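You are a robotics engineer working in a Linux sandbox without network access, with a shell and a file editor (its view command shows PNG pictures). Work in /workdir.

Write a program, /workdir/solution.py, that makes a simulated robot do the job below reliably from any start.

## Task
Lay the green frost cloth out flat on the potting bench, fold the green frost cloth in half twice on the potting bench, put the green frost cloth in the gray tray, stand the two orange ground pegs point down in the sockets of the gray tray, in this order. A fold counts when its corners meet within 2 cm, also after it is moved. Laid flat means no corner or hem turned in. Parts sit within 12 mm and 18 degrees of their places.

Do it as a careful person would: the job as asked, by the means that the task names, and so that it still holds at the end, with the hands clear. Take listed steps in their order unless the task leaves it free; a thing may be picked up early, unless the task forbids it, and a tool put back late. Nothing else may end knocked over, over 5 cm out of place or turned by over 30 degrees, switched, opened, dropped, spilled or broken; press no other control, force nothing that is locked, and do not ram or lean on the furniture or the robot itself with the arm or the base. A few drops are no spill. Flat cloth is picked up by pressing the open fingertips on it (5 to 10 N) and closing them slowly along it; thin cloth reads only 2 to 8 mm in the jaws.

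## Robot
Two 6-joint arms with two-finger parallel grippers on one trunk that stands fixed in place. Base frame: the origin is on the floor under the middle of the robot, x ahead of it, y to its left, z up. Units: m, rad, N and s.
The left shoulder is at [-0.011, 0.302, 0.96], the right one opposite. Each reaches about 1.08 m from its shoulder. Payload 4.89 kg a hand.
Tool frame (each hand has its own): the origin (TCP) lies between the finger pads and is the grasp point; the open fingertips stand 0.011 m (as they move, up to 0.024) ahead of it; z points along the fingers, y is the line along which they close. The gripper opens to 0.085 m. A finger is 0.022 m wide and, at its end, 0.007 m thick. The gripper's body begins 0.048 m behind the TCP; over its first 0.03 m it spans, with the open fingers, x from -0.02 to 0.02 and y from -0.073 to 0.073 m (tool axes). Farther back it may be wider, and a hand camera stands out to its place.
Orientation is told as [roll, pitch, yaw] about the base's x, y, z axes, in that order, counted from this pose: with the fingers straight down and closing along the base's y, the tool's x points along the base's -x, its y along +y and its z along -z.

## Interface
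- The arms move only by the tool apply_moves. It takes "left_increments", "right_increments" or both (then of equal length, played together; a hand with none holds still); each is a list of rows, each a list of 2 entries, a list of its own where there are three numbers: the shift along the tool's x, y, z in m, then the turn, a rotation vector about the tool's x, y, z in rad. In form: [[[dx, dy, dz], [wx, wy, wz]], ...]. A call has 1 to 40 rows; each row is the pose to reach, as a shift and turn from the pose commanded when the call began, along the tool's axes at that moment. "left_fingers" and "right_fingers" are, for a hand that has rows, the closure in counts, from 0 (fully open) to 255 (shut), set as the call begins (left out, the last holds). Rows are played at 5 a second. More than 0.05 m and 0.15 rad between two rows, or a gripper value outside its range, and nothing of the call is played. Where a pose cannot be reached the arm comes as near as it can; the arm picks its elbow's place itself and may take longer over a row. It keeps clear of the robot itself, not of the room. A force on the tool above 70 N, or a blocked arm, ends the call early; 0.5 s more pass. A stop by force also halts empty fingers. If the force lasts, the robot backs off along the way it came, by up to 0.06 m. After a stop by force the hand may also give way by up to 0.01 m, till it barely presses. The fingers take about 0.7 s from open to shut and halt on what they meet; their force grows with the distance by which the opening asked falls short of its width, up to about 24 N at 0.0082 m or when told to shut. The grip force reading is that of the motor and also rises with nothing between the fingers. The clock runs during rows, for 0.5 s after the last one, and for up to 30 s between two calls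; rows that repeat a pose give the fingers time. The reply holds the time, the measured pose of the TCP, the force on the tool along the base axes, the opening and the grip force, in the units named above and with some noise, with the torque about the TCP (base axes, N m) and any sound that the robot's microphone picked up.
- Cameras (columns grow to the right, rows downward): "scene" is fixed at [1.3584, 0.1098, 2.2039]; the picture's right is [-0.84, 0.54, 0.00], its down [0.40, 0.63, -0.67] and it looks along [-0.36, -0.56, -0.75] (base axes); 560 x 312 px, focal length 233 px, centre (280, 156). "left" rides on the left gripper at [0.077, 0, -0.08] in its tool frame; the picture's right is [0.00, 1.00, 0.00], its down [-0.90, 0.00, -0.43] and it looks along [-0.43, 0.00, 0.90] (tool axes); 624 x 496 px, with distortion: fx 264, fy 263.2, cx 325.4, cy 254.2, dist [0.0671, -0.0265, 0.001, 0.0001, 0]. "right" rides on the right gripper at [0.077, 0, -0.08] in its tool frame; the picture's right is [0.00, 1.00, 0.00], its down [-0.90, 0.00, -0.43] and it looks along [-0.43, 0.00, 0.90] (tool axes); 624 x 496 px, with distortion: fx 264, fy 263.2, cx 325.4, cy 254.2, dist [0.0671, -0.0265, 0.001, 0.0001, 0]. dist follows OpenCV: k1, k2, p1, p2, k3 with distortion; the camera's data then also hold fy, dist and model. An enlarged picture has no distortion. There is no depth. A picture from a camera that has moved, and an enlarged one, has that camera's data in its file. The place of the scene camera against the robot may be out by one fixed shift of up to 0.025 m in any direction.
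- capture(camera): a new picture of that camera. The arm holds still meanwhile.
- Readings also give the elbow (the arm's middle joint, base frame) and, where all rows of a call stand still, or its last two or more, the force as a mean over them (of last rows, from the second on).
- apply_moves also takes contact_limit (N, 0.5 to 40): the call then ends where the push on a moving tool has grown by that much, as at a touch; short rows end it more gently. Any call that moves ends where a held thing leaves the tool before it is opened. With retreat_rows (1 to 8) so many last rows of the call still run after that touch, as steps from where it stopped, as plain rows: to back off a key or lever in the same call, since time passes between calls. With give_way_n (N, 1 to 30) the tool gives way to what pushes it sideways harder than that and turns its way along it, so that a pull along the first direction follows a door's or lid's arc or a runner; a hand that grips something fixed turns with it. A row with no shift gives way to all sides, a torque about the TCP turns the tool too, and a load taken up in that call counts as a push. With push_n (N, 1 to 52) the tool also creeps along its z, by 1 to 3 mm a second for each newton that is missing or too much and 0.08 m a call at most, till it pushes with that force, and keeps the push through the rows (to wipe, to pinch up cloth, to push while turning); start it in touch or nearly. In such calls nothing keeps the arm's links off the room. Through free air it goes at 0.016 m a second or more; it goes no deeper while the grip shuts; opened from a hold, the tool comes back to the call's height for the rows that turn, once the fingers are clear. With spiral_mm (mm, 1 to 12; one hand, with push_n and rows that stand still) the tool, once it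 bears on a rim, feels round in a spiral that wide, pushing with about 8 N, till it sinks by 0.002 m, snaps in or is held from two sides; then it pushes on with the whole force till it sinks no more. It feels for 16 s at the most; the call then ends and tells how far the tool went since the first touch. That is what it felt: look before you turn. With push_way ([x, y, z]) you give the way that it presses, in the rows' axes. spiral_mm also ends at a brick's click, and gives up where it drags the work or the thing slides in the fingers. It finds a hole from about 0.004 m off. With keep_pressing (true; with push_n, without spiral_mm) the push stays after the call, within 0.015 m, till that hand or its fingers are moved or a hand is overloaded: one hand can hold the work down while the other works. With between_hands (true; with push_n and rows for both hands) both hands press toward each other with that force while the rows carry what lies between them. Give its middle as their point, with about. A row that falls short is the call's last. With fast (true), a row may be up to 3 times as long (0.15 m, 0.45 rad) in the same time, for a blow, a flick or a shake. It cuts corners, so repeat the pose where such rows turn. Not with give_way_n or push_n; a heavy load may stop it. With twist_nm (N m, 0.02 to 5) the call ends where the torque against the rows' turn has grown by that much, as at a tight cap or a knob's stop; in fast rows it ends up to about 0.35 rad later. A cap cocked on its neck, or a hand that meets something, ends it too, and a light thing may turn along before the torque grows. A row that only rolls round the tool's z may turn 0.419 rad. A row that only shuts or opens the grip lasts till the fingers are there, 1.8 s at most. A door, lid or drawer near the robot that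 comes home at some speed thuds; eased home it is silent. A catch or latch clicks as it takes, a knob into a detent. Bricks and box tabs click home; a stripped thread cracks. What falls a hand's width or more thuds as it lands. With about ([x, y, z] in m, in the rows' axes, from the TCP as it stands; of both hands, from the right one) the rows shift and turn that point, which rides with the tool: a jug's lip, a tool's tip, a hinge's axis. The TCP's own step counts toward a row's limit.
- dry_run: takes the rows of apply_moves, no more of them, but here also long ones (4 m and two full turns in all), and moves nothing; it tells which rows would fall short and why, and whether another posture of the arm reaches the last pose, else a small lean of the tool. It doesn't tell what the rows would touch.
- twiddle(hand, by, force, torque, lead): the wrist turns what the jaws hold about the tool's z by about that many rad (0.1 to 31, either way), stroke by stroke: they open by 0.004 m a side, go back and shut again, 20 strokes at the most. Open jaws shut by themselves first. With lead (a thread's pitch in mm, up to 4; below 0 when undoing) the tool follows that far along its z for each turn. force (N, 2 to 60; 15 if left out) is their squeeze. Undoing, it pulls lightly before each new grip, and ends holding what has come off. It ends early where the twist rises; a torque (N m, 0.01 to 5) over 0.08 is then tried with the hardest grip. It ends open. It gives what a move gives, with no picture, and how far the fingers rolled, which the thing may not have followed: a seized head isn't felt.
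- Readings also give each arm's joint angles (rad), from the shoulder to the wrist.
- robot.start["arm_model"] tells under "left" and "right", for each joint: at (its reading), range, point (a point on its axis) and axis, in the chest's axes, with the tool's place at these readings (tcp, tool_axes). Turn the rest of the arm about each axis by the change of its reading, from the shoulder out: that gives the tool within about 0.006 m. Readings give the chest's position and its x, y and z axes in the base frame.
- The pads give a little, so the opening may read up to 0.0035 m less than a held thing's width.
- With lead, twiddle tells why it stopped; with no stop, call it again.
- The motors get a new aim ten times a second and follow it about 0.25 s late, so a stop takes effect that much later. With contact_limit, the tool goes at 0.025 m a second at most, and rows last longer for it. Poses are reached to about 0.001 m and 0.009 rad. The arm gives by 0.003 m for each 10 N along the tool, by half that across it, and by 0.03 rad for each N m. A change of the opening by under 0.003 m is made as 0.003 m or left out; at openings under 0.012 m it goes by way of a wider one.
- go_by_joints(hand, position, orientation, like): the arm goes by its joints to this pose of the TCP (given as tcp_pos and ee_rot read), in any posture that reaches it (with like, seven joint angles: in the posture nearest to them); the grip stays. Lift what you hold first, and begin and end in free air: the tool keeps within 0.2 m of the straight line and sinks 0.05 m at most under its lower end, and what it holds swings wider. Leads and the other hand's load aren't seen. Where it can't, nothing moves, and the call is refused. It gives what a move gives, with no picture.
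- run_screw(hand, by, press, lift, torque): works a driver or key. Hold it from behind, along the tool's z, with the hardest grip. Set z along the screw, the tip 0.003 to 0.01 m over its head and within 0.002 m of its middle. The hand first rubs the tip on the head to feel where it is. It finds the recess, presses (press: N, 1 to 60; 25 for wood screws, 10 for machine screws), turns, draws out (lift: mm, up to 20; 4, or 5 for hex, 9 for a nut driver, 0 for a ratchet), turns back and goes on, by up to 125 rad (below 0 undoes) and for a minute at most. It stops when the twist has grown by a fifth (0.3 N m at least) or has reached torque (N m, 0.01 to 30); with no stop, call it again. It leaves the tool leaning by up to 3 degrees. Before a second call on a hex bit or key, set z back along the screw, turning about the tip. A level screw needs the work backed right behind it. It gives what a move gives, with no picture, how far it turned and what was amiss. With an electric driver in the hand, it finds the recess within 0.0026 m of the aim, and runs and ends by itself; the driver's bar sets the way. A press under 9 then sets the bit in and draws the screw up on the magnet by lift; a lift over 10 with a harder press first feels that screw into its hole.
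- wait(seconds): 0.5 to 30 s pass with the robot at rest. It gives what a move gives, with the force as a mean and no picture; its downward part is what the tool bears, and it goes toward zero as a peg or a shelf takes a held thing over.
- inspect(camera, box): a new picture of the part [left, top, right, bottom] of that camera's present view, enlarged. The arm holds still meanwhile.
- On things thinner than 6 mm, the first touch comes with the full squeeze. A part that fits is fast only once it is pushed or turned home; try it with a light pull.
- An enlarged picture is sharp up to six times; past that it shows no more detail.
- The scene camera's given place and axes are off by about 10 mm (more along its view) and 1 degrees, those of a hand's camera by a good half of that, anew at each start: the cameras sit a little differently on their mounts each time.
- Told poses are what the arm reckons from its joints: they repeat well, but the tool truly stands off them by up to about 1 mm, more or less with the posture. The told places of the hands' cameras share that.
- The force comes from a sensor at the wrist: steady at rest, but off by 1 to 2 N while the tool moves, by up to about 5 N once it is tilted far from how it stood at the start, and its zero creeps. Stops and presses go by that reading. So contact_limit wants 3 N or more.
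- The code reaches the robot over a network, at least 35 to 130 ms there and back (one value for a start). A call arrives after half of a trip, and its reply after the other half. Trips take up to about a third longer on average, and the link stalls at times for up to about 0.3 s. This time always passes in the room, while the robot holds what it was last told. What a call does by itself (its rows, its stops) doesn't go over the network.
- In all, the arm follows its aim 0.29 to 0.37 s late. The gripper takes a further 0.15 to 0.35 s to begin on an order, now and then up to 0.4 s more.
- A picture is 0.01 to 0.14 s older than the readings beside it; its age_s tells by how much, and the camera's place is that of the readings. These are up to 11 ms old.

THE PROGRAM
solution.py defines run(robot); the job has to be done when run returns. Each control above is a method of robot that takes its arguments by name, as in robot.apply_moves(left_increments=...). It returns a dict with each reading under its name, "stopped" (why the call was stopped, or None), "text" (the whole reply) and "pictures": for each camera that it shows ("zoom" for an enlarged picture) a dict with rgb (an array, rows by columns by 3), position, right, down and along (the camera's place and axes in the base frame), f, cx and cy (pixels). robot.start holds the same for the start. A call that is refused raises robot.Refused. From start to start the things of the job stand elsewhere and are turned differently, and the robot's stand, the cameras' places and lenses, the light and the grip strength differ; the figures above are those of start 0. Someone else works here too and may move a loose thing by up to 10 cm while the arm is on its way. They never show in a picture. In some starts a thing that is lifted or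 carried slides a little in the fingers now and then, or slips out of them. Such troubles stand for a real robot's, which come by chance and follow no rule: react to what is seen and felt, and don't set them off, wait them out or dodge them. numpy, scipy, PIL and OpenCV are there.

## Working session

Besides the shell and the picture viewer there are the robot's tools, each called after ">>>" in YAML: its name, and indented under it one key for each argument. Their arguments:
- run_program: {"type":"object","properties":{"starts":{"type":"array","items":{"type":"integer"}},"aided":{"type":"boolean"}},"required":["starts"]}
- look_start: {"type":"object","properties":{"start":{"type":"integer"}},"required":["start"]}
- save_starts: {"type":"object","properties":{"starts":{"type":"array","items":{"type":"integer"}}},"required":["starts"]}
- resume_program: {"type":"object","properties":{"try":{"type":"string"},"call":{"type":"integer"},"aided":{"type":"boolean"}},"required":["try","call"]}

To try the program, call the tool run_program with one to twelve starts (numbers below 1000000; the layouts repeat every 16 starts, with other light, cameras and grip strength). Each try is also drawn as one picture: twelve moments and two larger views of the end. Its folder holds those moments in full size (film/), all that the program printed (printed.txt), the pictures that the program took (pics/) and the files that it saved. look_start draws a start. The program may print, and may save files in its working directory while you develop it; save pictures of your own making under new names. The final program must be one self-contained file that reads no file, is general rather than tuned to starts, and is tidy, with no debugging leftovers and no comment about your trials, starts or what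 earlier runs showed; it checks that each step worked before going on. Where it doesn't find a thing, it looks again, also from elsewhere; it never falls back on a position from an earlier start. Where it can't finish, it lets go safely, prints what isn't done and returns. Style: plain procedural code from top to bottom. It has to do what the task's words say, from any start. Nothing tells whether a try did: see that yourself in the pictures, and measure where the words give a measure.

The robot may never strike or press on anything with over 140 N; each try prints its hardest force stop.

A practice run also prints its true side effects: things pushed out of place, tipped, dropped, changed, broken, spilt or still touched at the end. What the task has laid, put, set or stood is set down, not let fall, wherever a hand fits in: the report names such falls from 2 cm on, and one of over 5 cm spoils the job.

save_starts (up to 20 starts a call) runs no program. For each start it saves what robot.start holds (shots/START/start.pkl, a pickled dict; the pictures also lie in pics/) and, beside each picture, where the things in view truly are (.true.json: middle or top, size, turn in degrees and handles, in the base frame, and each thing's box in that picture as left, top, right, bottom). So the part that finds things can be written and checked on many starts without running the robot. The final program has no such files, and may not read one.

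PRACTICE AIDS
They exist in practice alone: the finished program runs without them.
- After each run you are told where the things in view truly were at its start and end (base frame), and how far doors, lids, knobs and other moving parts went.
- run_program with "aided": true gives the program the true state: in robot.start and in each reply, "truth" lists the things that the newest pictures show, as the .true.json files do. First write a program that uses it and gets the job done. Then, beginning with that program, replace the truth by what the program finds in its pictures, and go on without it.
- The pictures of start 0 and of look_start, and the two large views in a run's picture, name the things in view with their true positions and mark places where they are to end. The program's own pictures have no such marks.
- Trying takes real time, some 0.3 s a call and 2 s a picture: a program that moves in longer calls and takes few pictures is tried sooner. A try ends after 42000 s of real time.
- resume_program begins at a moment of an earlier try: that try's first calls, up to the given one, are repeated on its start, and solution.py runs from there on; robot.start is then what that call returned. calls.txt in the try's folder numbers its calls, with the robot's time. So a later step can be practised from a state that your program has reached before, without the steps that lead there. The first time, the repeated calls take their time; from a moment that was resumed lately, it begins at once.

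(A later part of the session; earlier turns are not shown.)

```bash
cd /workdir; cat dev/flat.py
```

```text
def corners_within(view, line):
    """The outline's corners, but for those that the view's own border makes."""
    inside = cv2.erode(view.shown.astype(np.uint8), np.ones((21, 21)), borderValue=0)
    return [c for c in (corners_of(line) if line is not None else [])
            if inside[tuple(np.clip((c.place - view.corner) / view.cell, 0, len(inside) - 1).astype(int)[::-1])]]


def blunt_corner(line, inward):
    """The outline's outermost point against a direction, taken for a corner that is turned in."""
    return SimpleNamespace(place=line[np.argmin(line @ inward)], inward=unit(inward), merit=-4.0)


def closer_look(hand, corner, yaw, tilt):
    """A corner as it shows from close above it, or None."""
    above = (*(np.array([*corner.place, 0.0]) - 0.125 * attitude(yaw, tilt)[:, 2]), yaw, tilt, 0.0)
    move(**{hand: [lift(hand, 0.12), above]}, step=SWIFT, fingers=0, settle=1)
    view = zoom(hand, corner.place, 0.07, cell=0.0005)
    line = outline_of(view, green_of(view))
    shown('close', view, line)
    if line is None or np.linalg.norm(line - corner.place, axis=1).min() > 0.03:
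        return None
    alike = [c for c in corners_within(view, line) if np.linalg.norm(c.place - corner.place) < 0.035 and c.inward @ corner.inward > 0.7]
    blunt = blunt_corner(line[np.linalg.norm(line - corner.place, axis=1) < 0.035], corner.inward)
    return max(alike + [blunt], key=lambda c: c.merit)


def pick_corner(hand, corner, yaw_near=None, depth=0.016):
    """Look at a corner from close by and pinch it. A thin grip may hold the mere tip, so it is taken anew once."""
    raised = False
    for _ in range(4):
        hold = hold_at(hand, corner.place, corner.inward, 1, depth, yaw_near)
        corner = hold and closer_look(hand, corner, hold.yaw, hold.tilt)
        hold = corner and hold_at(hand, corner.place, corner.inward, 1, depth, yaw_near)
        if not hold:
            note('   no stance', hand, corner and corner.place)
            return False
        opening = pinch(hand, hold)
        if opening > (0.00135 if raised else 0.00175):
            return True
        raised = opening > 0.0008
        depth = 0.015 if raised else min(depth + 0.005, 0.026)
        grip([hand], counts(0.04))
    return False


def slide(hand, start, shift, closing=RIGHTWARD, level=0.0):
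    """Press the shut fingertips on something that lies about so high and draw it along."""
    stance = pinch_attitude(hand, [start + shift, start], closing, level=level)
    if stance:
        move(**{hand: [lift(hand, 0.14)] + [standing(start, level + z, 0.0, *stance, 0.0) for z in (0.08, 0.015)]}, fingers=255)
        move(**{hand: [standing(start, -0.004, 0.0, *stance, 0.0)]}, step=0.012, options={"contact_limit": 4})
        move(**{hand: [(None, None, S.aim[hand][2] - 0.002), (*(S.aim[hand][:2] + shift),)]}, step=0.02, settle=1)
        note('   slide', start.round(3), shift.round(3), S.now[hand + '_force'])
        move(**{hand: [lift(hand, 0.12)]})


def turn_out(corner):
    """Stroke outward with one slanting fingertip just above the cloth, which opens a corner that lies turned in."""
    hold = hold_at("right", corner.place, corner.inward, 1, 0.04)

    def stroke(run, height):
        return standing(corner.place + run * corner.inward, height, 0.045, hold.yaw, hold.tilt, -0.45 * hold.side)

    move(right=[lift("right", 0.1), stroke(0.035, 0.07), stroke(0.035, 0.012)], fingers=counts(0.045))
    move(right=[stroke(0.035, -0.004)], step=0.012, options={"contact_limit": 4})
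    level = S.aim["right"][2] - stroke(0.035, 0.0)[2] + 0.0025
    move(right=[stroke(0.035, level), stroke(-0.04, level), stroke(-0.045, 0.03), stroke(-0.02, 0.08)], step=0.012)
    note('   turn out', corner.place.round(3), round(level, 4))


def let_go(*hands, opening=0.06):
    grip(hands, counts(opening), rows=3)
    move(**{h: [(None, None, S.aim[h][2] + 0.1)] for h in hands})


# ------------------------------------------------- the cloth in both hands

def together(pose_of, way):
    """Both hands' ways through some stations, the right wrist giving way outward where the arms would meet."""
    def giving(pose, give):
        tips = np.array(pose[:3]) + TIP * attitude(*pose[3:])[:, 2]
        return tips_at(tips[:2], tips[2], *leaning(*pose[3:], give * unit(tips[:2] - S.shoulder["right"][:2])))

    stations = [max(({"left": pose_of("left", *station), "right": giving(pose_of("right", *station), give)}
                     for give in (0.0, 0.2, 0.4, 0.6, 0.8)), key=lambda poses: min(clearance(poses), 0.18)) for station in way]
    return {h: [poses[h] for poses in stations] for h in HANDS}


def by_hem(left, across, span, way):
    """Ways for the hands that hold a hem from its left end on, through (distance ahead, height, the cloth's slope)."""
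    ahead = np.array([-across[1], across[0]])

    def pose_of(hand, run, height, slope):
        side, square, flat = -1 if hand == "left" else 1, round(np.cos(S.turn[hand])), np.cos(slope) ** 2
        spot = left + run * ahead + (span / 2 + side * (span / 2 - 0.01 * flat)) * across
        yaw = heading(across) + S.turn[hand] + side * abs(square) * np.arctan(np.cos(slope))
        tilt = -side * square * np.arcsin(np.sin(slope) / np.sqrt(2))
        roll = -0.35 * np.cos(yaw) if hand == "left" and not square else 0.0
        swing = side * across * APART[hand] * flat * (span < 0.2)
        if hand == "left" and S.slant:
            swing = -S.slant * flat * unit(across + np.sign(np.cos(slope)) * ahead)
        return tips_at(spot, height, *leaning(yaw, tilt, roll, swing))

    return together(pose_of, way)


def carry(span, way, **options):
    """Lead the held hem, square to the bench, through (x, height, the cloth's slope)."""
    return move(**by_hem(np.array([0.0, SIDE - 0.02 * (span < 0.378)]), RIGHTWARD, span, way), **options)


def both_hold():
    return all(holds(h) for h in HANDS)


def hang(slope, longest):
    """Lift the cloth in both hands, turn it square to the bench and draw it taut; tells the hands' distance or None."""
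    left, right = (tips_of(h)[:2] for h in HANDS)
    span, top = np.linalg.norm(right - left) - 0.03, [(-0.17, LONG + 0.02, PLUMB)]
    move(**by_hem(left, unit(right - left), span, [(0.0, 0.07, (3 * slope + PLUMB) / 4)]), step=0.04)
    if both_hold() and carry(span, top):
        carry(longest, top, step=0.003 if slope else 0.0012, options={"contact_limit": 3})
        span = np.linalg.norm(tips_of("left") - tips_of("right")) - 0.003
        note('span %.3f' % span, [(S.now[h + '_opening'], near(h), round(np.degrees(S.aim[h][3]))) for h in HANDS], S.now['right_force']); scene('hang', 0.25, 0.42)
        return span if both_hold() else None
    return None


def drop_of(span):
    """How far the cloth hangs down when it is held by a long hem or by a short one."""
    return SHORT if span > 0.378 else LONG


def trailing(start, travel, drop, low):
    """The way of a hem that lays the cloth hanging from it on the bench, touching down at a shallow angle."""
    runs = np.linspace(0, abs(travel), 9)
    heights = np.maximum(low, drop - np.interp(runs, (0, 0.05, 0.12, 0.205, 0.305, 0.6), (0.008, 0.026, 0.053, 0.118, 0.224, 0.65)))
    bends = np.minimum(2.4 * runs, np.interp(heights, (0.012, 0.07, 0.15, 0.26), (1.38, 1.0, 0.6, 0.33)))
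    return [*zip(start + np.sign(travel) * runs, heights, PLUMB + np.sign(travel) * bends)]


def lay(span, start, end, low):
    """Lay the hanging cloth on the bench from one x to another, and bring the held hem down there."""
    drop = drop_of(span)
    return (carry(span, [(start, drop + 0.02, PLUMB)], settle=4)
            and carry(span, trailing(start, end - start, drop, low) + [(end, low, PLUMB + 1.38 * np.sign(end - start))],
                      step=0.025, settle=1))


# ------------------------------------------------------------- laying flat

def usable(corner):
    x, y = corner.place
    return EDGE + 0.012 < x < 0.22 and -0.76 < y < -0.165 and hold_at("right", corner.place, corner.inward, 1, 0.04)


def comb(span):
    """Let the cloth down before the bench and draw it over the edge, which strokes its lower hem straight."""
    end = min(FAR, farthest("left", SIDE, 0.03, 0.65))
    carry(span, [(EDGE - 0.045, SHORT + 0.03, PLUMB)], settle=4)
    carry(span, [(EDGE - 0.045, min(0.3, end - EDGE - 0.05), PLUMB), (end - 0.08, 0.08, 2.5), (end, 0.022, 2.95)], step=0.025, settle=1)


def trailing_tips():
    """The corners of the cloth that lies before the left hand which the right may take next, the best first."""
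    line = overview()
    tips = [c for c in corners_of(line) if c.inward[0] < -0.3 and c.merit > -4]
    farthest_out = blunt_corner(line, [-1.0, 0.0])
    tips += [farthest_out] * all(np.linalg.norm(c.place - farthest_out.place) > 0.03 for c in tips)
    tips = [c for c in tips if c.place[0] > EDGE + 0.07 and usable(c)]
    note('tips', [(c.place.round(3), round(c.merit, 1)) for c in tips])
    return sorted(tips, key=lambda c: -np.clip(c.merit, -2.0, -0.5) - 10 * c.place[1])[:2]


def next_corner(span, triangle):
    """Lay the cloth down toward the robot and move the right hand on to a corner that trails next to the left one."""
    start = min(farthest("left", SIDE - 0.02, 0.29 if triangle else LONG, 1.6), farthest("right", SIDE, 0.0, 0.2) + 0.045, 0.1)
    if triangle:
        carry(span, [(min(start, 0.01), 0.315, PLUMB)], settle=4)
        carry(span, [(min(start, 0.01) - 0.14, 0.215, 1.25), (-0.235, 0.05, 0.6)], step=0.025)
    else:
        lay(span, start, -0.25, 0.05)
    if not both_hold():
        return False
    let_go("right")
    move(left=[(-0.27, -0.185) if triangle else (-0.29, -0.2) if start > 0.03 else (-0.36, -0.15)])
    S.turn = {"left": max(S.turn["left"] - np.pi, -1.25), "right": 0.0}
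    tips = trailing_tips() if holds("left") else []
    for tip in tips:
        if pick_corner("right", tip, -1.0):
            if S.now["right_opening"] < 0.0025 or tip is tips[-1]:
                return True
            let_go("right")
    return False


def spread(slope, longest):
    """With two corners in the hands, go on to a hem, the long one if it may be; True if the cloth was laid out by it."""
    span, fresh = hang(slope, longest), slope != PLUMB
    if span and not (fresh and span > 0.378):
        span, fresh = next_corner(span, not fresh) and hang(np.pi, 0.58), False
    if span and span > LONG + 0.015:
        span = next_corner(span, True) and hang(np.pi, 0.58)
    if not span or span > LONG + 0.015:
        return False
    if fresh and span > 0.39:
        comb(span)
    else:
        lay(span, EDGE + 0.01, min(0.05, farthest("left", SIDE - 0.02, 0.01, 0.5)), 0.09)
    scene('away', 0.05, 0.36)
    if not both_hold():
        return False
    let_go(*HANDS, opening=0.07)
    return True


def watch_edge():
    """The outline and corners of what lies on the bench by its front edge, as the left hand sees them."""
    view = zoom("left", (-0.16, -0.28), 0.16)
    line = outline_of(view, green_of(view) * (view.x > EDGE + 0.003))
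    shown('tail', view)
    return line, corners_within(view, line)


def take_tail():
    """Draw the cloth that hangs from the right hand over the bench's edge, and take its last corner in the left."""
    crossing, aside = np.array([EDGE, -0.235]), along(-0.9)
    for height in (0.38, 0.27):
        park("left")
        move(right=[(None, None, 0.32, None, 0, 0), (-0.2, -0.3, 0.62, 0.9), (*(crossing - 0.05 * DRAG),)], settle=4)
        move(right=[(None, None, height), (*(crossing + (height - 0.04) * DRAG), 0.24)], step=0.03)
        if not holds("right"):
            return False
        move(left=[eye_pose("left", (-0.25, -0.1, 0.3), 0.0, 0.0)], step=SWIFT, fingers=0, settle=1)
        for _ in range(6):
            line = watch_edge()[0]
            if line is None or line[:, 0].min() > EDGE + 0.025:
                break
            pull = 0.022 if line[:, 0].min() > EDGE + 0.006 else 0.045
            move(right=[(*(S.aim["right"][:3] + pull * np.array([*DRAG, 0.3])),)], step=0.02, settle=1)
        reach, height = min(np.linalg.norm(S.aim["right"][:2] - crossing), 0.46), S.aim["right"][2] - 0.05
        for more in (0.0, 0.06):
            move(right=[(*(crossing + (reach + more) * aside), height, 0.65)])
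            tail = min(watch_edge()[1], key=lambda c: c.place @ DRAG - 0.012 * max(c.merit, -3), default=None)
            note('tail', tail and (tail.place.round(3), round(tail.merit, 1)), near('right'))
            if not holds("right"):
                return False
            if tail and tail.place[0] > EDGE + 0.012 and -0.335 < tail.place[1] < -0.165:
                if pick_corner("left", tail, 0.8):
                    return True
                break
    move(right=[(None, None, 0.06)])
    let_go("right")
    return False


def make_room(corner):
    """Lean the right hand about its fingertips if its arm would bar the left one from a corner."""
    if clearance({"left": (*corner.place, 0.12, 0.8, 0.3, 0.0)}) < 0.21:
        move(right=[tips_at(tips_of("right")[:2], 0.02, S.aim["right"][3], -0.55)])


def take_hem(hem):
    """Take the near hem's left and right corner in the two hands, or else nothing."""
    left, right = hem
    way = heading(right.place - left.place)
    if not pick_corner("right", right, way + np.pi / 4):
        return False
    make_room(left)
    if not pick_corner("left", left, 0.8):
        let_go("right")
        return False
    S.turn = {"left": np.pi * round((S.aim["left"][3] - way + np.pi / 4) / np.pi), "right": 0.0}
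    return True


def box_of(line):
    """The outline's near left, far left, far right and near right corners."""
    return np.array([line[np.argmax(line @ way)] for way in ([-1, 1], [1, 1], [1, -1], [-1, -1])])


def area_of(line):
    return cross(line, np.roll(line, -1, 0)).sum() / 2


def four_corners(line):
    """Where the outline's four sides would meet, in the order of its box, and how far the cloth keeps from there."""
    corners = []
    for outward in ([-1, 1], [1, 1], [1, -1], [-1, -1]):
        onward = np.roll(line, -np.argmax(line @ outward), 0)
        (p, a), (q, b) = ((side[35:65].mean(0), unit((side[65:95] - side[35:65]).mean(0))) for side in (onward, onward[::-1]))
        tip = p + a * cross(q - p, b) / cross(a, b) if abs(a @ b) < 0.3 else onward[0] + 0.03 * unit(outward)
        gaps = np.linalg.norm(line - tip, axis=1)
        corners.append(SimpleNamespace(tip=tip, gap=gaps.min(), place=line[gaps.argmin()], inward=-unit(outward)))
    return corners


def tidy_up(line, stroked):
    """If the cloth lies open by a long hem, turn out a corner or draw it away from the bench's edge; True if so."""
    box = box_of(line)
    far, lags = box[1:3], FAR - box[1:3, 0]
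    if not (LONG - 0.06 < far[0, 1] - far[1, 1] < LONG + 0.02 and area_of(line) > -0.85 * area_of(box)):
        return False
    overhangs = line[:, 0].min() < EDGE + 0.014
    ears = [c for c in four_corners(line) if c.gap > 0.011 and not times_in(stroked, c.place) and usable(c)]
    aside = np.clip(SIDE + 0.005 - LONG / 2 - far[:, 1].mean(), -0.03, 0.03)
    if ears and len(stroked) < 5 and (overhangs or area_of(line) > 0.92 * SHORT * LONG):
        stroked.append(ears[0].place)
        turn_out(ears[0])
    elif overhangs and lags.min() > 0.03:
        middle = line[np.argmin(np.linalg.norm(line - far.mean(0), axis=1))]
        slide("right", middle - [0.03, 0.0], np.array([lags.min() - 0.01, aside]))
    elif overhangs and lags.max() > 0.004:
        side = lags.argmax()
        slide("right", far[side] + [-0.025, 0.025 if side else -0.025], np.array([min(lags[side] + 0.012, 0.06), aside / 2]))
    else:
        return False
    return True


def near_hem(line):
    """The two ends of the outline's near side, be they sound corners or not; None if they make no hem."""
    ends = []
    for inward in ([1.0, -1.0], [1.0, 1.0]):
        blunt = blunt_corner(line, inward)
        ends.append(max([blunt] + [c for c in corners_of(line) if np.linalg.norm(c.place - blunt.place) < 0.025
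                                   and c.inward @ blunt.inward > 0.8], key=lambda c: c.merit))
    hem = ends[1].place - ends[0].place
    return ends if 0.27 < -hem[1] < LONG + 0.02 and abs(hem[0]) < 0.15 else None


def draw_off_board(hem):
    """If a hem's left corner lies on the board, draw the hem to the right by its other corner."""
    left, right = hem
    if left.place[1] < -0.168 or not usable(right):
        return False
    slide("right", right.place + 0.035 * right.inward, (left.place[1] + 0.21) * RIGHTWARD)
    return True


def dent_of(line):
    """How far the outline strays from four straight sides."""
    box = np.array([c.tip for c in four_corners(line)])
    return np.abs([cross(line - a, unit(b - a)) for a, b in zip(box, np.roll(box, 1, 0))]).min(0).max()


def lies_flat(line):
    box = box_of(line)
    return (area_of(line) > 0.965 * SHORT * LONG and max(c.gap for c in four_corners(line)) <= 0.011 and dent_of(line) < 0.016
            and np.linalg.norm(box[0] - box[3]) > LONG - 0.03 and box[0, 1] > -0.3 and box[:, 0].min() > EDGE + 0.008)


def lies_folded(line):
    return area_of(line) < 0.58 * SHORT * LONG and len(line) > 600 and dent_of(line) < 0.02 and max(c.gap for c in four_corners(line)) < 0.025


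def take_any(line, tried):
    """Take the likeliest corner in the right hand, or else any part of the cloth's edge; of folds, the top layer."""
    corner = max(filter(usable, corners_of(line)), key=lambda c: c.merit - 3 * times_in(tried, c.place), default=None)
    if corner and times_in(tried, corner.place) < 2:
        tried.append(corner.place)
        if lies_folded(line):
            pinch("right", hold_at("right", corner.place + 0.02 * corner.inward, corner.inward, 1, 0.035), roll=0.0)
        else:
            pick_corner("right", corner)
        return
    sides = np.roll(line, -8, 0) - np.roll(line, 8, 0)
    edge = [SimpleNamespace(place=place, inward=along(heading(side) + np.pi / 2)) for place, side in zip(line[::20], sides[::20])]
    edge.sort(key=lambda e: times_in(tried, e.place) - np.linalg.norm(e.place - line.mean(0)))
    spot = next(filter(usable, edge), None)
    if spot is None:
        raise Unfinished("the cloth lies out of reach")
    tried.append(spot.place)
    gather("right", hold_at("right", spot.place, spot.inward, 1, 0.04))


def times_in(tried, place):
    return sum(np.linalg.norm(place - earlier) < 0.015 for earlier in tried)


def clear_hands():
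    """Put down what the left hand holds, unless the right holds it too, and get that hand out of the way."""
    S.slant = 0.0
    if both_hold():
        let_go("left")
    elif holds("left"):
        park("right")
        y = next((y for y in (-0.33, -0.28) if clearance({"left": (-0.17, y, 0.56, 0, 0, 0)}) > 0.19), -0.24)
        move(left=[(None, None, 0.3, None, 0, 0), (-0.17, y, 0.56, 0.0)], settle=2)
        move(left=[(None, None, 0.25), (min(0.0, farthest("left", y, 0.0, 0.5)), y, 0.05)], step=0.035)
        let_go("left")
    park("left")


def lay_flat():
    """Open the cloth till it lies flat with a long hem toward the robot; tells its outline."""
    tried, stroked, laid, passes = [], [], False, 0
    for _ in range(60):
        clear_hands()
        if not holds("right"):
            line = overview()
            note('area %.2f' % (area_of(line) / SHORT / LONG), *(['gaps', [round(c.gap * 1000) for c in four_corners(line)], 'dent %.0f' % (dent_of(line) * 1000), 'T', D.truth and D.truth['lies_open']] if area_of(line) > 0.8 * SHORT * LONG else []))
            if lies_flat(line):
                return line
            if S.now['time'] - D.t0 > D.cap: raise Unfinished('slow')
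            if tidy_up(line, stroked):
                continue
            share = area_of(line) / SHORT / LONG
            hem = near_hem(line) if (share > 0.3 if laid else share > 0.55 and not lies_folded(line)) else None
            stroked, passes = [], passes + 1
            if hem and passes < 6 and draw_off_board(hem):
                continue
            if hem and passes < 6 and all(map(usable, hem)):
                laid = not take_hem(hem) or spread(0.0, np.linalg.norm(hem[0].place - hem[1].place) + 0.04)
                continue
            take_any(line, tried)
        laid, passes = False, 0
        if holds("right") and take_tail():
            S.turn = {h: np.pi / 2 for h in HANDS}
            laid = spread(PLUMB, 0.6)
    raise Unfinished("the cloth does not lie flat")
```

```bash
cd /workdir; cat dev/fold.py dev/pegs.py
```

```text
# ----------------------------------------------------------------- folding

INSET = 0.015
LETTING_OVER = ((-0.04, 0.0), (0.0, 0.0), (0.05, 0.0035), (0.09, 0.015), (0.15, 0.056), (0.2, 0.11), (0.225, 0.145))


def lead(left, across, span, way, **options):
    """Lead the held hem along a way that is counted from a place for its left end."""
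    return move(**by_hem(left, across, span, way), **options)


def held_hem():
    """The left fingertips' place, and the direction and length of the line from there to the right ones."""
    left, right = (tips_of(h)[:2] for h in HANDS)
    return left, unit(right - left), np.linalg.norm(right - left)


def side_edge(spot):
    """Where the left side of the cloth that lies about a spot runs, seen by the hand with the better view."""
    found = []
    for hand in HANDS:
        lens = lens_now(hand)
        column, row = project(lens, S.fix[hand], np.array([*spot, 0.0]))
        if 30 < column < 594 and 30 < row < (460 if abs(column - lens["cx"]) > 110 else FINGERS_ROW - 15):
            view = zoom(hand, spot, 0.06, cell=0.0005, lowest=496)
            line = outline_of(view, green_of(view) * (np.abs(view.x - spot[0]) < 0.012))
            eye = camera(lens, S.fix[hand])[0]
            shown('low', view)
            if line is not None:
                found.append((abs(eye[1] - spot[1]) / eye[2], line[:, 1].max()))
                note('   by', hand, round(column), round(row), eye.round(3), found[-1][1].round(4))
    return min(found)[1] if found else spot[1]


def scooping(spot, height, opening, way, slant):
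    """The pose of a hand, slanting along a way, that has the end of its lower finger over a spot, at a height."""
    angles = leaning(heading(way) + np.pi / 2, 0.0, 0.0, -slant * way)
    axes = attitude(*angles)
    return (*(np.array([*spot, height]) - ahead_at(opening) * axes[:, 2] + opening / 2 * np.sign(axes[2, 1]) * axes[:, 1]), *angles)


def scooping_line():
    """How far left by the bench's edge the left arm can still take a corner from below."""
    for y in np.arange(SIDE - 0.01, -0.3, -0.005):
        if within_reach("left", scooping(np.array([S.brink - 0.036, y + 0.01]), 0.0, 0.07, along(-np.pi / 4), 0.65)):
            break
    return y


def scoop(hand, corner, inset):
    """Take a left corner that overhangs the bench's edge by its faces, with one finger from below; tells the opening."""
    above = (*corner.place, 0.125, 0.0, 0.0, 0.0)
    move(**{hand: [lift(hand, 0.12), above]}, step=SWIFT, fingers=0, settle=1)
    view = zoom(hand, corner.place, 0.07, cell=0.0005); shown('close', view)
    line = outline_of(view, green_of(view) * (view.x < S.brink + 0.012))
    if line is None:
        return 0.0
    spot = np.array([S.brink - 0.011, line[:, 1].max() - inset])
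    S.beyond = spot[0] - line[line[:, 1] > spot[1] - 0.01, 0].min() + 0.003
    if S.beyond < 0.002:
        note('   no overhang', S.beyond); pairs('   before')
        return 0.0
    for slant, skew in ((s, k) for k in (0.0, -0.2, 0.2, -0.4) for s in (SLANT, 0.8, 0.7, 0.6)):
        way = along(skew - np.pi / 4)
        stages = [scooping(spot - back * way, height, 0.07, way, slant) for back, height in
                  ((0.035, 0.05), (0.035, -0.002), (0.025, -0.028), (0.0, -0.037), (0.0, -0.018), (0.007, -0.003), (0.0, 0.002))]
        if all(within_reach(hand, pose) for pose in stages) and can_go(hand, *stages):
            break
    note('   scoop', hand, spot.round(3), 'beyond %.3f' % S.beyond, slant, skew); pairs('   before')
    move(**{hand: stages[:2]}, fingers=counts(0.07))
    for leg in (stages[2:4], stages[4:]):
        move(**{hand: leg}, step=0.012, options={"contact_limit": 5})
    for opening in (0.045, 0.02, 0.0):
        move(**{hand: [scooping(spot, 0.004, opening, way, slant)]}, fingers=counts(opening), settle=1)
    move(**{hand: [(None, None, S.aim[hand][2] + 0.015)]}, settle=1)
    note('   scooped', S.now[hand + '_opening'], inhand(hand))
    return S.now[hand + "_opening"]


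def release(hand, opening):
    """Open a hand a little and draw it back along its fingers, which leaves a corner where it is."""
    move(**{hand: [(None, None, S.aim[hand][2] + 0.01)]}, fingers=counts(opening), settle=3)
    move(**{hand: [(*(S.aim[hand][:3] - 0.08 * tool(hand)[1][:, 2]),)]}, step=0.018)


def take_middles(line):
    """Pinch up the middles of the two short hems, drawing the cloth nearer first if the left arm falls short."""
    for _ in range(6):
        near_left, far_left, far_right, near_right = (c.tip for c in four_corners(line))
        ahead = unit(far_left + far_right - near_left - near_right)
        inside = 0.012 * np.array([ahead[1], -ahead[0]])
        left = far_left + SHORT / 2 * unit(near_left - far_left) + inside
        right = far_right + SHORT / 2 * unit(near_right - far_right) - inside
        for nearer in np.arange(0, 0.3, 0.01):
            hold = hold_at("left", left - [nearer, 0.0], ahead, 1, 0.0, np.pi / 2)
            if hold and abs(along(hold.yaw) @ ahead) < 0.31:
                break
        if nearer == 0:
            first = hold_at("right", right, ahead, 1, 0.0, -np.pi / 2)
            return first and pinch("right", first, 0.0) > 0.0014 and pinch("left", hold, 0.0) > 0.0014
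        start = np.maximum((near_left + near_right) / 2 + [0.025, 0.0], [S.brink + 0.065, -1.0])
        slide("right", start, np.array([max(-nearer - 0.012, S.brink + 0.015 - start[0]), 0.0]))
        line = overview()
    return False


def by_ridge(left, across, way, stances):
    """Ways for the hands that hold a ridge from its left end on, through (distance ahead, height, the wrists' lean)."""
    ahead = np.array([-across[1], across[0]])

    def pose_of(hand, run, height, lean):
        offset, turn, tilt = stances[hand]
        swing = lean * ahead * (0.4 if hand == "left" else 1.0)
        return tips_at(left + run * ahead + offset * across, height, *leaning(heading(across) + turn, tilt, 0.0, swing))

    return together(pose_of, way)


def first_fold(line):
    """Lift the flat cloth along its middle, so that its halves hang together, and draw it on again over the edge."""
    if not take_middles(line):
        return False
    left, across, span = held_hem()
    stances = {h: (span * (h == "right"), np.pi * round((S.aim[h][3] - heading(across)) / np.pi), S.aim[h][4]) for h in HANDS}
    move(**by_ridge(left, across, [(0.0, 0.08, 0.0), (0.0, 0.2, 0.0)], stances), step=0.03)
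    left = np.array([S.brink - 0.023, min(scooping_line(), SIDE - 0.02) - 0.012])
    move(**by_ridge(left, RIGHTWARD, [(-0.007, 0.2, 0.0)], stances), step=0.035, settle=4); scene('hang', 0.1, 0.33)
    move(**by_ridge(left, RIGHTWARD, [(-0.007, 0.13, 0.0)], stances), step=0.03)
    move(**by_ridge(left, along(0.05 - np.pi / 2), [(0.04, 0.11, 0.2), (0.11, 0.06, 0.5), (0.164, 0.02, 0.7)], stances),
         step=0.02, settle=1)
    held = both_hold()
    release("right", 0.03)
    release("left", 0.03)
    clear_hands()
    return held


def folded_to(length):
    """The corners of the cloth if it lies half its breadth by so long, else None."""
    line = overview()
    corners = four_corners(line); boxed('FOLD', line)
    return corners if abs(area_of(line) / (length * SHORT / 2) - 1) < 0.09 and dent_of(line) < 0.025 else None


def take_end(loose, closed):
    """Hang the strip by the two corners of its left end; tells the hands' distance, or None."""
    park("right")
    if scoop("left", loose, INSET) < 0.0019 or not pick_corner("right", closed, -0.8, 0.018):
        return None
    S.turn, S.slant = {h: 0.0 for h in HANDS}, SLANT
    left, across, span = held_hem(); note('   picked span %.3f' % span)
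    lead(left + [0.03, 0.0], along(-0.6), span, [(0.0, 0.15, 2.2)], step=0.04)
    left, top = np.array([-0.2, SIDE - 0.05]), [(0.0, LONG + 0.03, PLUMB)]
    lead(left, RIGHTWARD, span, top)
    lead(left, RIGHTWARD, SHORT / 2 - 0.02, top, step=0.0008, options={"contact_limit": 3})
    span = held_hem()[2] - 0.003
    scene('hang', 0.25, 0.42); note('span %.3f' % span, [(S.now[h + '_opening'], inhand(h)) for h in HANDS])
    return span if both_hold() else None


def second_fold():
    """Let the strip's lower end just over the bench's edge, lay half of it down and bring the held end back on that."""
    corners = folded_to(LONG)
    span = corners and take_end(*corners[:2])
    if not span:
        return False
    left, drop = np.array([S.brink, min(scooping_line(), SIDE - 0.06)]), LONG - INSET - 0.016
    lead(left, RIGHTWARD, span, [(-0.04, LONG + 0.02, PLUMB)], settle=5)
    lead(left, RIGHTWARD, span, [(run, drop - fall, PLUMB) for run, fall in LETTING_OVER], step=0.02)
    left[0] -= 0.023
    way = [(run, np.sqrt(0.19 ** 2 - (LONG / 2 - run) ** 2), np.arccos((LONG / 2 - run) / 0.19) - 0.1) for run in (0.22, 0.16, 0.12, 0.06)]
    lead(left, RIGHTWARD, span, way[:3], step=0.025, settle=1)
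    if not both_hold():
        return False
    left[1] = side_edge(np.array([S.brink + 0.018, left[1] + 0.012])) - S.beyond + 0.004
    pairs('look')
    lead(left, RIGHTWARD, span + 0.008, [way[3], (INSET + 0.02, 0.03, 0.2), (INSET + 0.001, 0.014, 0.2)], step=0.02, settle=1)
    scene2('rel', [*(left + 0.09 * RIGHTWARD), 0.0], 0.2); note('   in', inhand('left'), '|', inhand('right'))
    held = both_hold()
    release("right", 0.045)
    release("left", 0.025)
    clear_hands()
    return held


def into_tray():
    """Take the packet by its four corners, hang it over the tray and lay it in."""
    corners = folded_to(LONG / 2); spread_of('F2')
    if not corners:
        return False
    corner, _, opposite, _ = corners
    size, corner.inward = np.hypot(SHORT, LONG) / 2, unit(opposite.tip - corner.tip)
    park("right")
    tray = find_tray()
    way = along(tray.yaw - np.arctan2(SHORT, LONG))
    far = tray.middle + size / 2 * way
    hand = min(HANDS, key=lambda h: cdist([corner.place, far], [S.shoulder[h][:2]]).max())
    park(other(hand))
    if scoop(hand, corner, 0.02) < 0.002:
        return False
    yaw, drop = heading(corner.inward) + np.pi / 2, size - 0.022
    move(**{hand: [tips_at(corner.place + run * corner.inward, height, yaw, 0.0) for run, height in ((0.06, 0.09), (0.14, 0.2), (0.13, 0.37))]
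            + [tips_at(far + 0.025 * way, 0.37, heading(way) + np.pi / 2, 0.0)]}, step=0.035, settle=4)
    scene2('hung', [*far, 0.2], 0.25); spread_of('hung'); note('   in', S.now[hand + '_opening'], inhand(hand))
    slope = ((-0.025, drop + 0.01, 0.0), (0.02, drop - 0.01, 0.0), (0.08, drop - 0.045, 0.1), (0.17, drop - 0.13, 0.3),
             (drop - 0.045, 0.08, 0.45), (drop - 0.018, 0.04, 0.45))
    move(**{hand: [tips_at(far - run * way, height, *leaning(heading(way) + np.pi / 2, 0.0, 0.0, -slant * way))
                   for run, height, slant in slope]}, step=0.02, settle=1)
    S.stack = tips_of(hand)[:2]
    release(hand, 0.03)
    look(hand, tray.middle - [0.06, 0], 0.2, 'tray', 0.37, 0.02); spread_of('tray'); oblique(hand, S.stack, -0.6, 'stack', 0.03)
    return True


def out_of_tray(spot):
    """Pinch the cloth that lies in the tray and lift it clear."""
    for inside in (0.0, 0.03, 0.06):
        for hand in HANDS[::-1]:
            park(other(hand))
            hold = hold_at(hand, spot - inside * unit(spot), -unit(spot), 1, 0.02, level=0.02)
            if hold and pinch(hand, hold, 0.0, 0.05) > 0.0014:
                move(**{hand: [(None, None, 0.2), (-0.12, -0.05, 0.56, None, 0.0, 0.0)]})
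                return


# -------------------------------------------------------------------- pegs

PEG = 0.096


def neck_of(peg):
    return peg.place - (PEG / 2 - 0.033) * peg.way


def peg_grip(hand, peg, height, slant=0.6, skew=0.0):
    """The pose that takes a lying peg just under its head, the fingers slanting toward its point."""
    bearing = bearing_to(hand, peg.place)
    yaw = bearing + np.clip(wrap(heading(-peg.way) + skew - bearing), -2.7, 2.7)
    return standing(neck_of(peg), height, 0.014, yaw, -slant, 0.0)


def draw_clear(hand, peg, tray):
    """If a peg lies too near the tray for the fingers, draw it away; True if so."""
    turn = np.array([along(tray.yaw), along(tray.yaw + np.pi / 2)])
    neck = turn @ (neck_of(peg) - tray.middle)
    away = neck - np.clip(neck, (-0.143, -0.122), (0.143, 0.122))
    lack = (0.07 if away[0] < 0 else 0.045) - np.linalg.norm(away)
    if lack < 0 or not away.any():
        return False
    way = unit(away) @ turn
    slide(hand, neck_of(peg), (lack + 0.014) * way, along(heading(way) + np.pi / 2), 0.035)
    return True


def pick_peg(hand, peg, tray):
    """Look at a peg from close by and grip it; tells how it slants in the tool, or None."""
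    above = eye_pose(hand, (*peg.place, 0.24), peg_grip(hand, peg, 0.0)[3], -0.25)
    move(**{hand: [lift(hand, 0.15), above]}, fingers=counts(0.036), settle=1)
    view = zoom(hand, peg.place, 0.08, 0.025, 0.0006)
    shown('peg', view)
    peg = min(pegs_in(view), key=lambda p: np.linalg.norm(p.place - peg.place), default=None)
    if peg is None or draw_clear(hand, peg, tray):
        return None
    stances = [(slant, skew) for skew in (0.0, 0.2, -0.2, 0.4, -0.4, 0.55, -0.55) for slant in (0.6, 0.5, 0.75)]
    stance = next((s for s in stances if within_reach(hand, peg_grip(hand, peg, 0.01, *s))
                   and can_go(hand, *(peg_grip(hand, peg, z, *s) for z in (0.09, 0.01)))), None)
    if stance is None:
        note('peg no stance', hand, peg.place.round(3), peg.way.round(2))
        return None
    move(**{hand: [peg_grip(hand, peg, z, *stance) for z in (0.09, 0.06)]})
    move(**{hand: [peg_grip(hand, peg, -0.01, *stance)]}, step=0.01, options={"contact_limit": 4})
    level = tool(hand)[0][2] - peg_grip(hand, peg, 0.0, *stance)[2]
    rise(hand, [0.0025, 0.0025])
    if level < 0.021:
        grip([hand], 255)
    note('peg grip', hand, stance, peg.place.round(3), peg.way.round(2), 'level %.4f' % level, S.now[hand + "_opening"])
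    held = 0.008 < S.now[hand + "_opening"] < 0.018
    rise(hand, [0.0] * 3 * (not held) + [0.01, 0.04, 0.08], **{hand + "_fingers": 255 if held else counts(0.036)})
    return stance[0] if holds(hand) else None


def peg_point(slant):
    """Where the point of a peg that is held at a slant is, in the tool's axes."""
    return np.array([-0.007, 0, 0.021]) + 0.071 * np.array([np.cos(slant), 0, np.sin(slant)])


def peg_upright(socket, height, yaw, slant):
    """The pose that has the held peg upright, its point at a height over a socket."""
    return (*(np.array([*socket, height]) - attitude(yaw, np.pi / 2 - slant) @ peg_point(slant)), yaw, np.pi / 2 - slant, 0.0)


def slant_seen(hand, slant):
    """The held peg's slant as the hand's camera shows it, which differs if it has slid round in the fingers."""
    place, axes = tool(hand)
    slants = np.arange(slant - 0.4, 1.7, 0.01)
    points = place + np.array([[peg_point(s) + [0, y, 0] for y in np.linspace(-0.003, 0.003, 7)] for s in slants]) @ axes.T
    picture = snap(hand); keep('hand', picture['rgb'])
    rgb = cv2.remap(np.ascontiguousarray(picture["rgb"]), project(picture, S.fix[hand], points).astype(np.float32), None, cv2.INTER_LINEAR)
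    orange = orange_of(SimpleNamespace(rgb=rgb, shown=1)).max(1)
    seen = slants[np.argmax(orange > max(0.45, (orange[:5].mean() + orange.max()) / 2))]
    note('slant', slant, seen)
    return seen - np.clip(seen - slant, -0.06, 0.06)


def seat_peg(hand, slant, socket):
    """Bring the held peg upright over a socket, lower it till it rests there and let it go."""
    yaws = np.arange(-3, 17) / 10
    spans = np.array([arm_span(hand, np.array(p[:3]), attitude(*p[3:]))[0] for p in (peg_upright(socket, 0.0, y, slant) for y in yaws)])
    yaw = yaws[np.argmin(np.abs(yaws) + 100 * np.maximum(0, np.abs(spans - 0.53) - 0.24))]
    move(**{hand: [lift(hand, 0.2), peg_upright(socket, RIM + 0.08, yaw, slant)]})
    for _ in range(3):
        move(**{hand: [peg_upright(socket, RIM + 0.03, yaw, slant)]}, settle=1)
        if not holds(hand):
            return
        slant = slant_seen(hand, slant)
        rings = [(merit - 3 * np.linalg.norm(place - socket), *place) for place, merit in rings_in(zoom(hand, socket, 0.06, RIM, 0.0006))
                 if merit > 0.75]
        note('ring', yaw, rings and (np.array(max(rings)[1:]) - socket).round(4))
        socket = np.array(max(rings)[1:]) if rings else socket
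        move(**{hand: [peg_upright(socket, RIM + 0.02, yaw, slant)]})
        move(**{hand: [peg_upright(socket, 0.0, yaw, slant)]}, step=0.01, options={"contact_limit": 4})
        place, axes = tool(hand)
        note('seated', (place + axes @ peg_point(slant)).round(4), S.now[hand + "_opening"])
        if (place + axes @ peg_point(slant))[2] < RIM - 0.025:
            break
    grip([hand], counts(0.045))
    move(**{hand: [(*(place - 0.05 * axes[:, 2]),), (None, None, 0.22, None, 0.3)]})


def look_at_kit(sockets, wide):
    """The sockets that are still empty, and the pegs that lie about."""
    park("right")
    middle = np.mean(sockets, axis=0)
    eye, half = ((middle[0] - 0.07, middle[1] - 0.1, 0.55), 0.45) if wide else ((middle[0] - 0.1, middle[1], 0.36), 0.24)
    move(left=[lift("left", 0.2), eye_pose("left", eye, 0.0, -0.1)], fingers=0, settle=1)
    picture = enlarged("left", middle, half, 0.025)
    heads = [orange_of(top_view(picture, S.fix["left"], socket, 0.016, 0.1, 0.001)) for socket in sockets]
    view = top_view(picture, S.fix["left"], middle, half, 0.025, 0.001); shown('kit', view)
    note('heads', [(head > 0.5).mean().round(2) for head in heads])
    return [socket for socket, head in zip(sockets, heads) if (head > 0.5).mean() < 0.12], pegs_in(view)


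def hands_for(peg):
    """The hands that may take a peg, the one that does so with more ease first."""
    def hardship(hand):
        poses = [peg_grip(hand, peg, height) for height in (0.0, 0.15)]
        return (max(arm_span(hand, np.array(pose[:3]), attitude(*pose[3:]))[0] for pose in poses) - 0.77
                + any(clearance({hand: pose, other(hand): parked(other(hand))}) < 0.2 for pose in poses))

    hands = sorted(HANDS, key=lambda hand: max(hardship(hand), 0))
    return hands[:1 + (hardship(hands[1]) < 0.06)]


def stand_pegs():
    park("right")
    tray, pegs, misses = find_tray(), True, 0
    for _ in range(14):
        empty, pegs = look_at_kit(tray.sockets, wide=not pegs)
        if not empty:
            return
        if pegs:
            peg = sorted(pegs, key=lambda p: -p.place[1])[misses // 4 % len(pegs)]
            hand = (hands_for(peg) * 2)[misses // 2 % 2]
            park(other(hand))
            slant = pick_peg(hand, peg, tray)
            misses = 0 if slant else misses + 1
            if slant:
                seat_peg(hand, slant, empty[0])
    raise Unfinished("the pegs do not both stand in the sockets")
```

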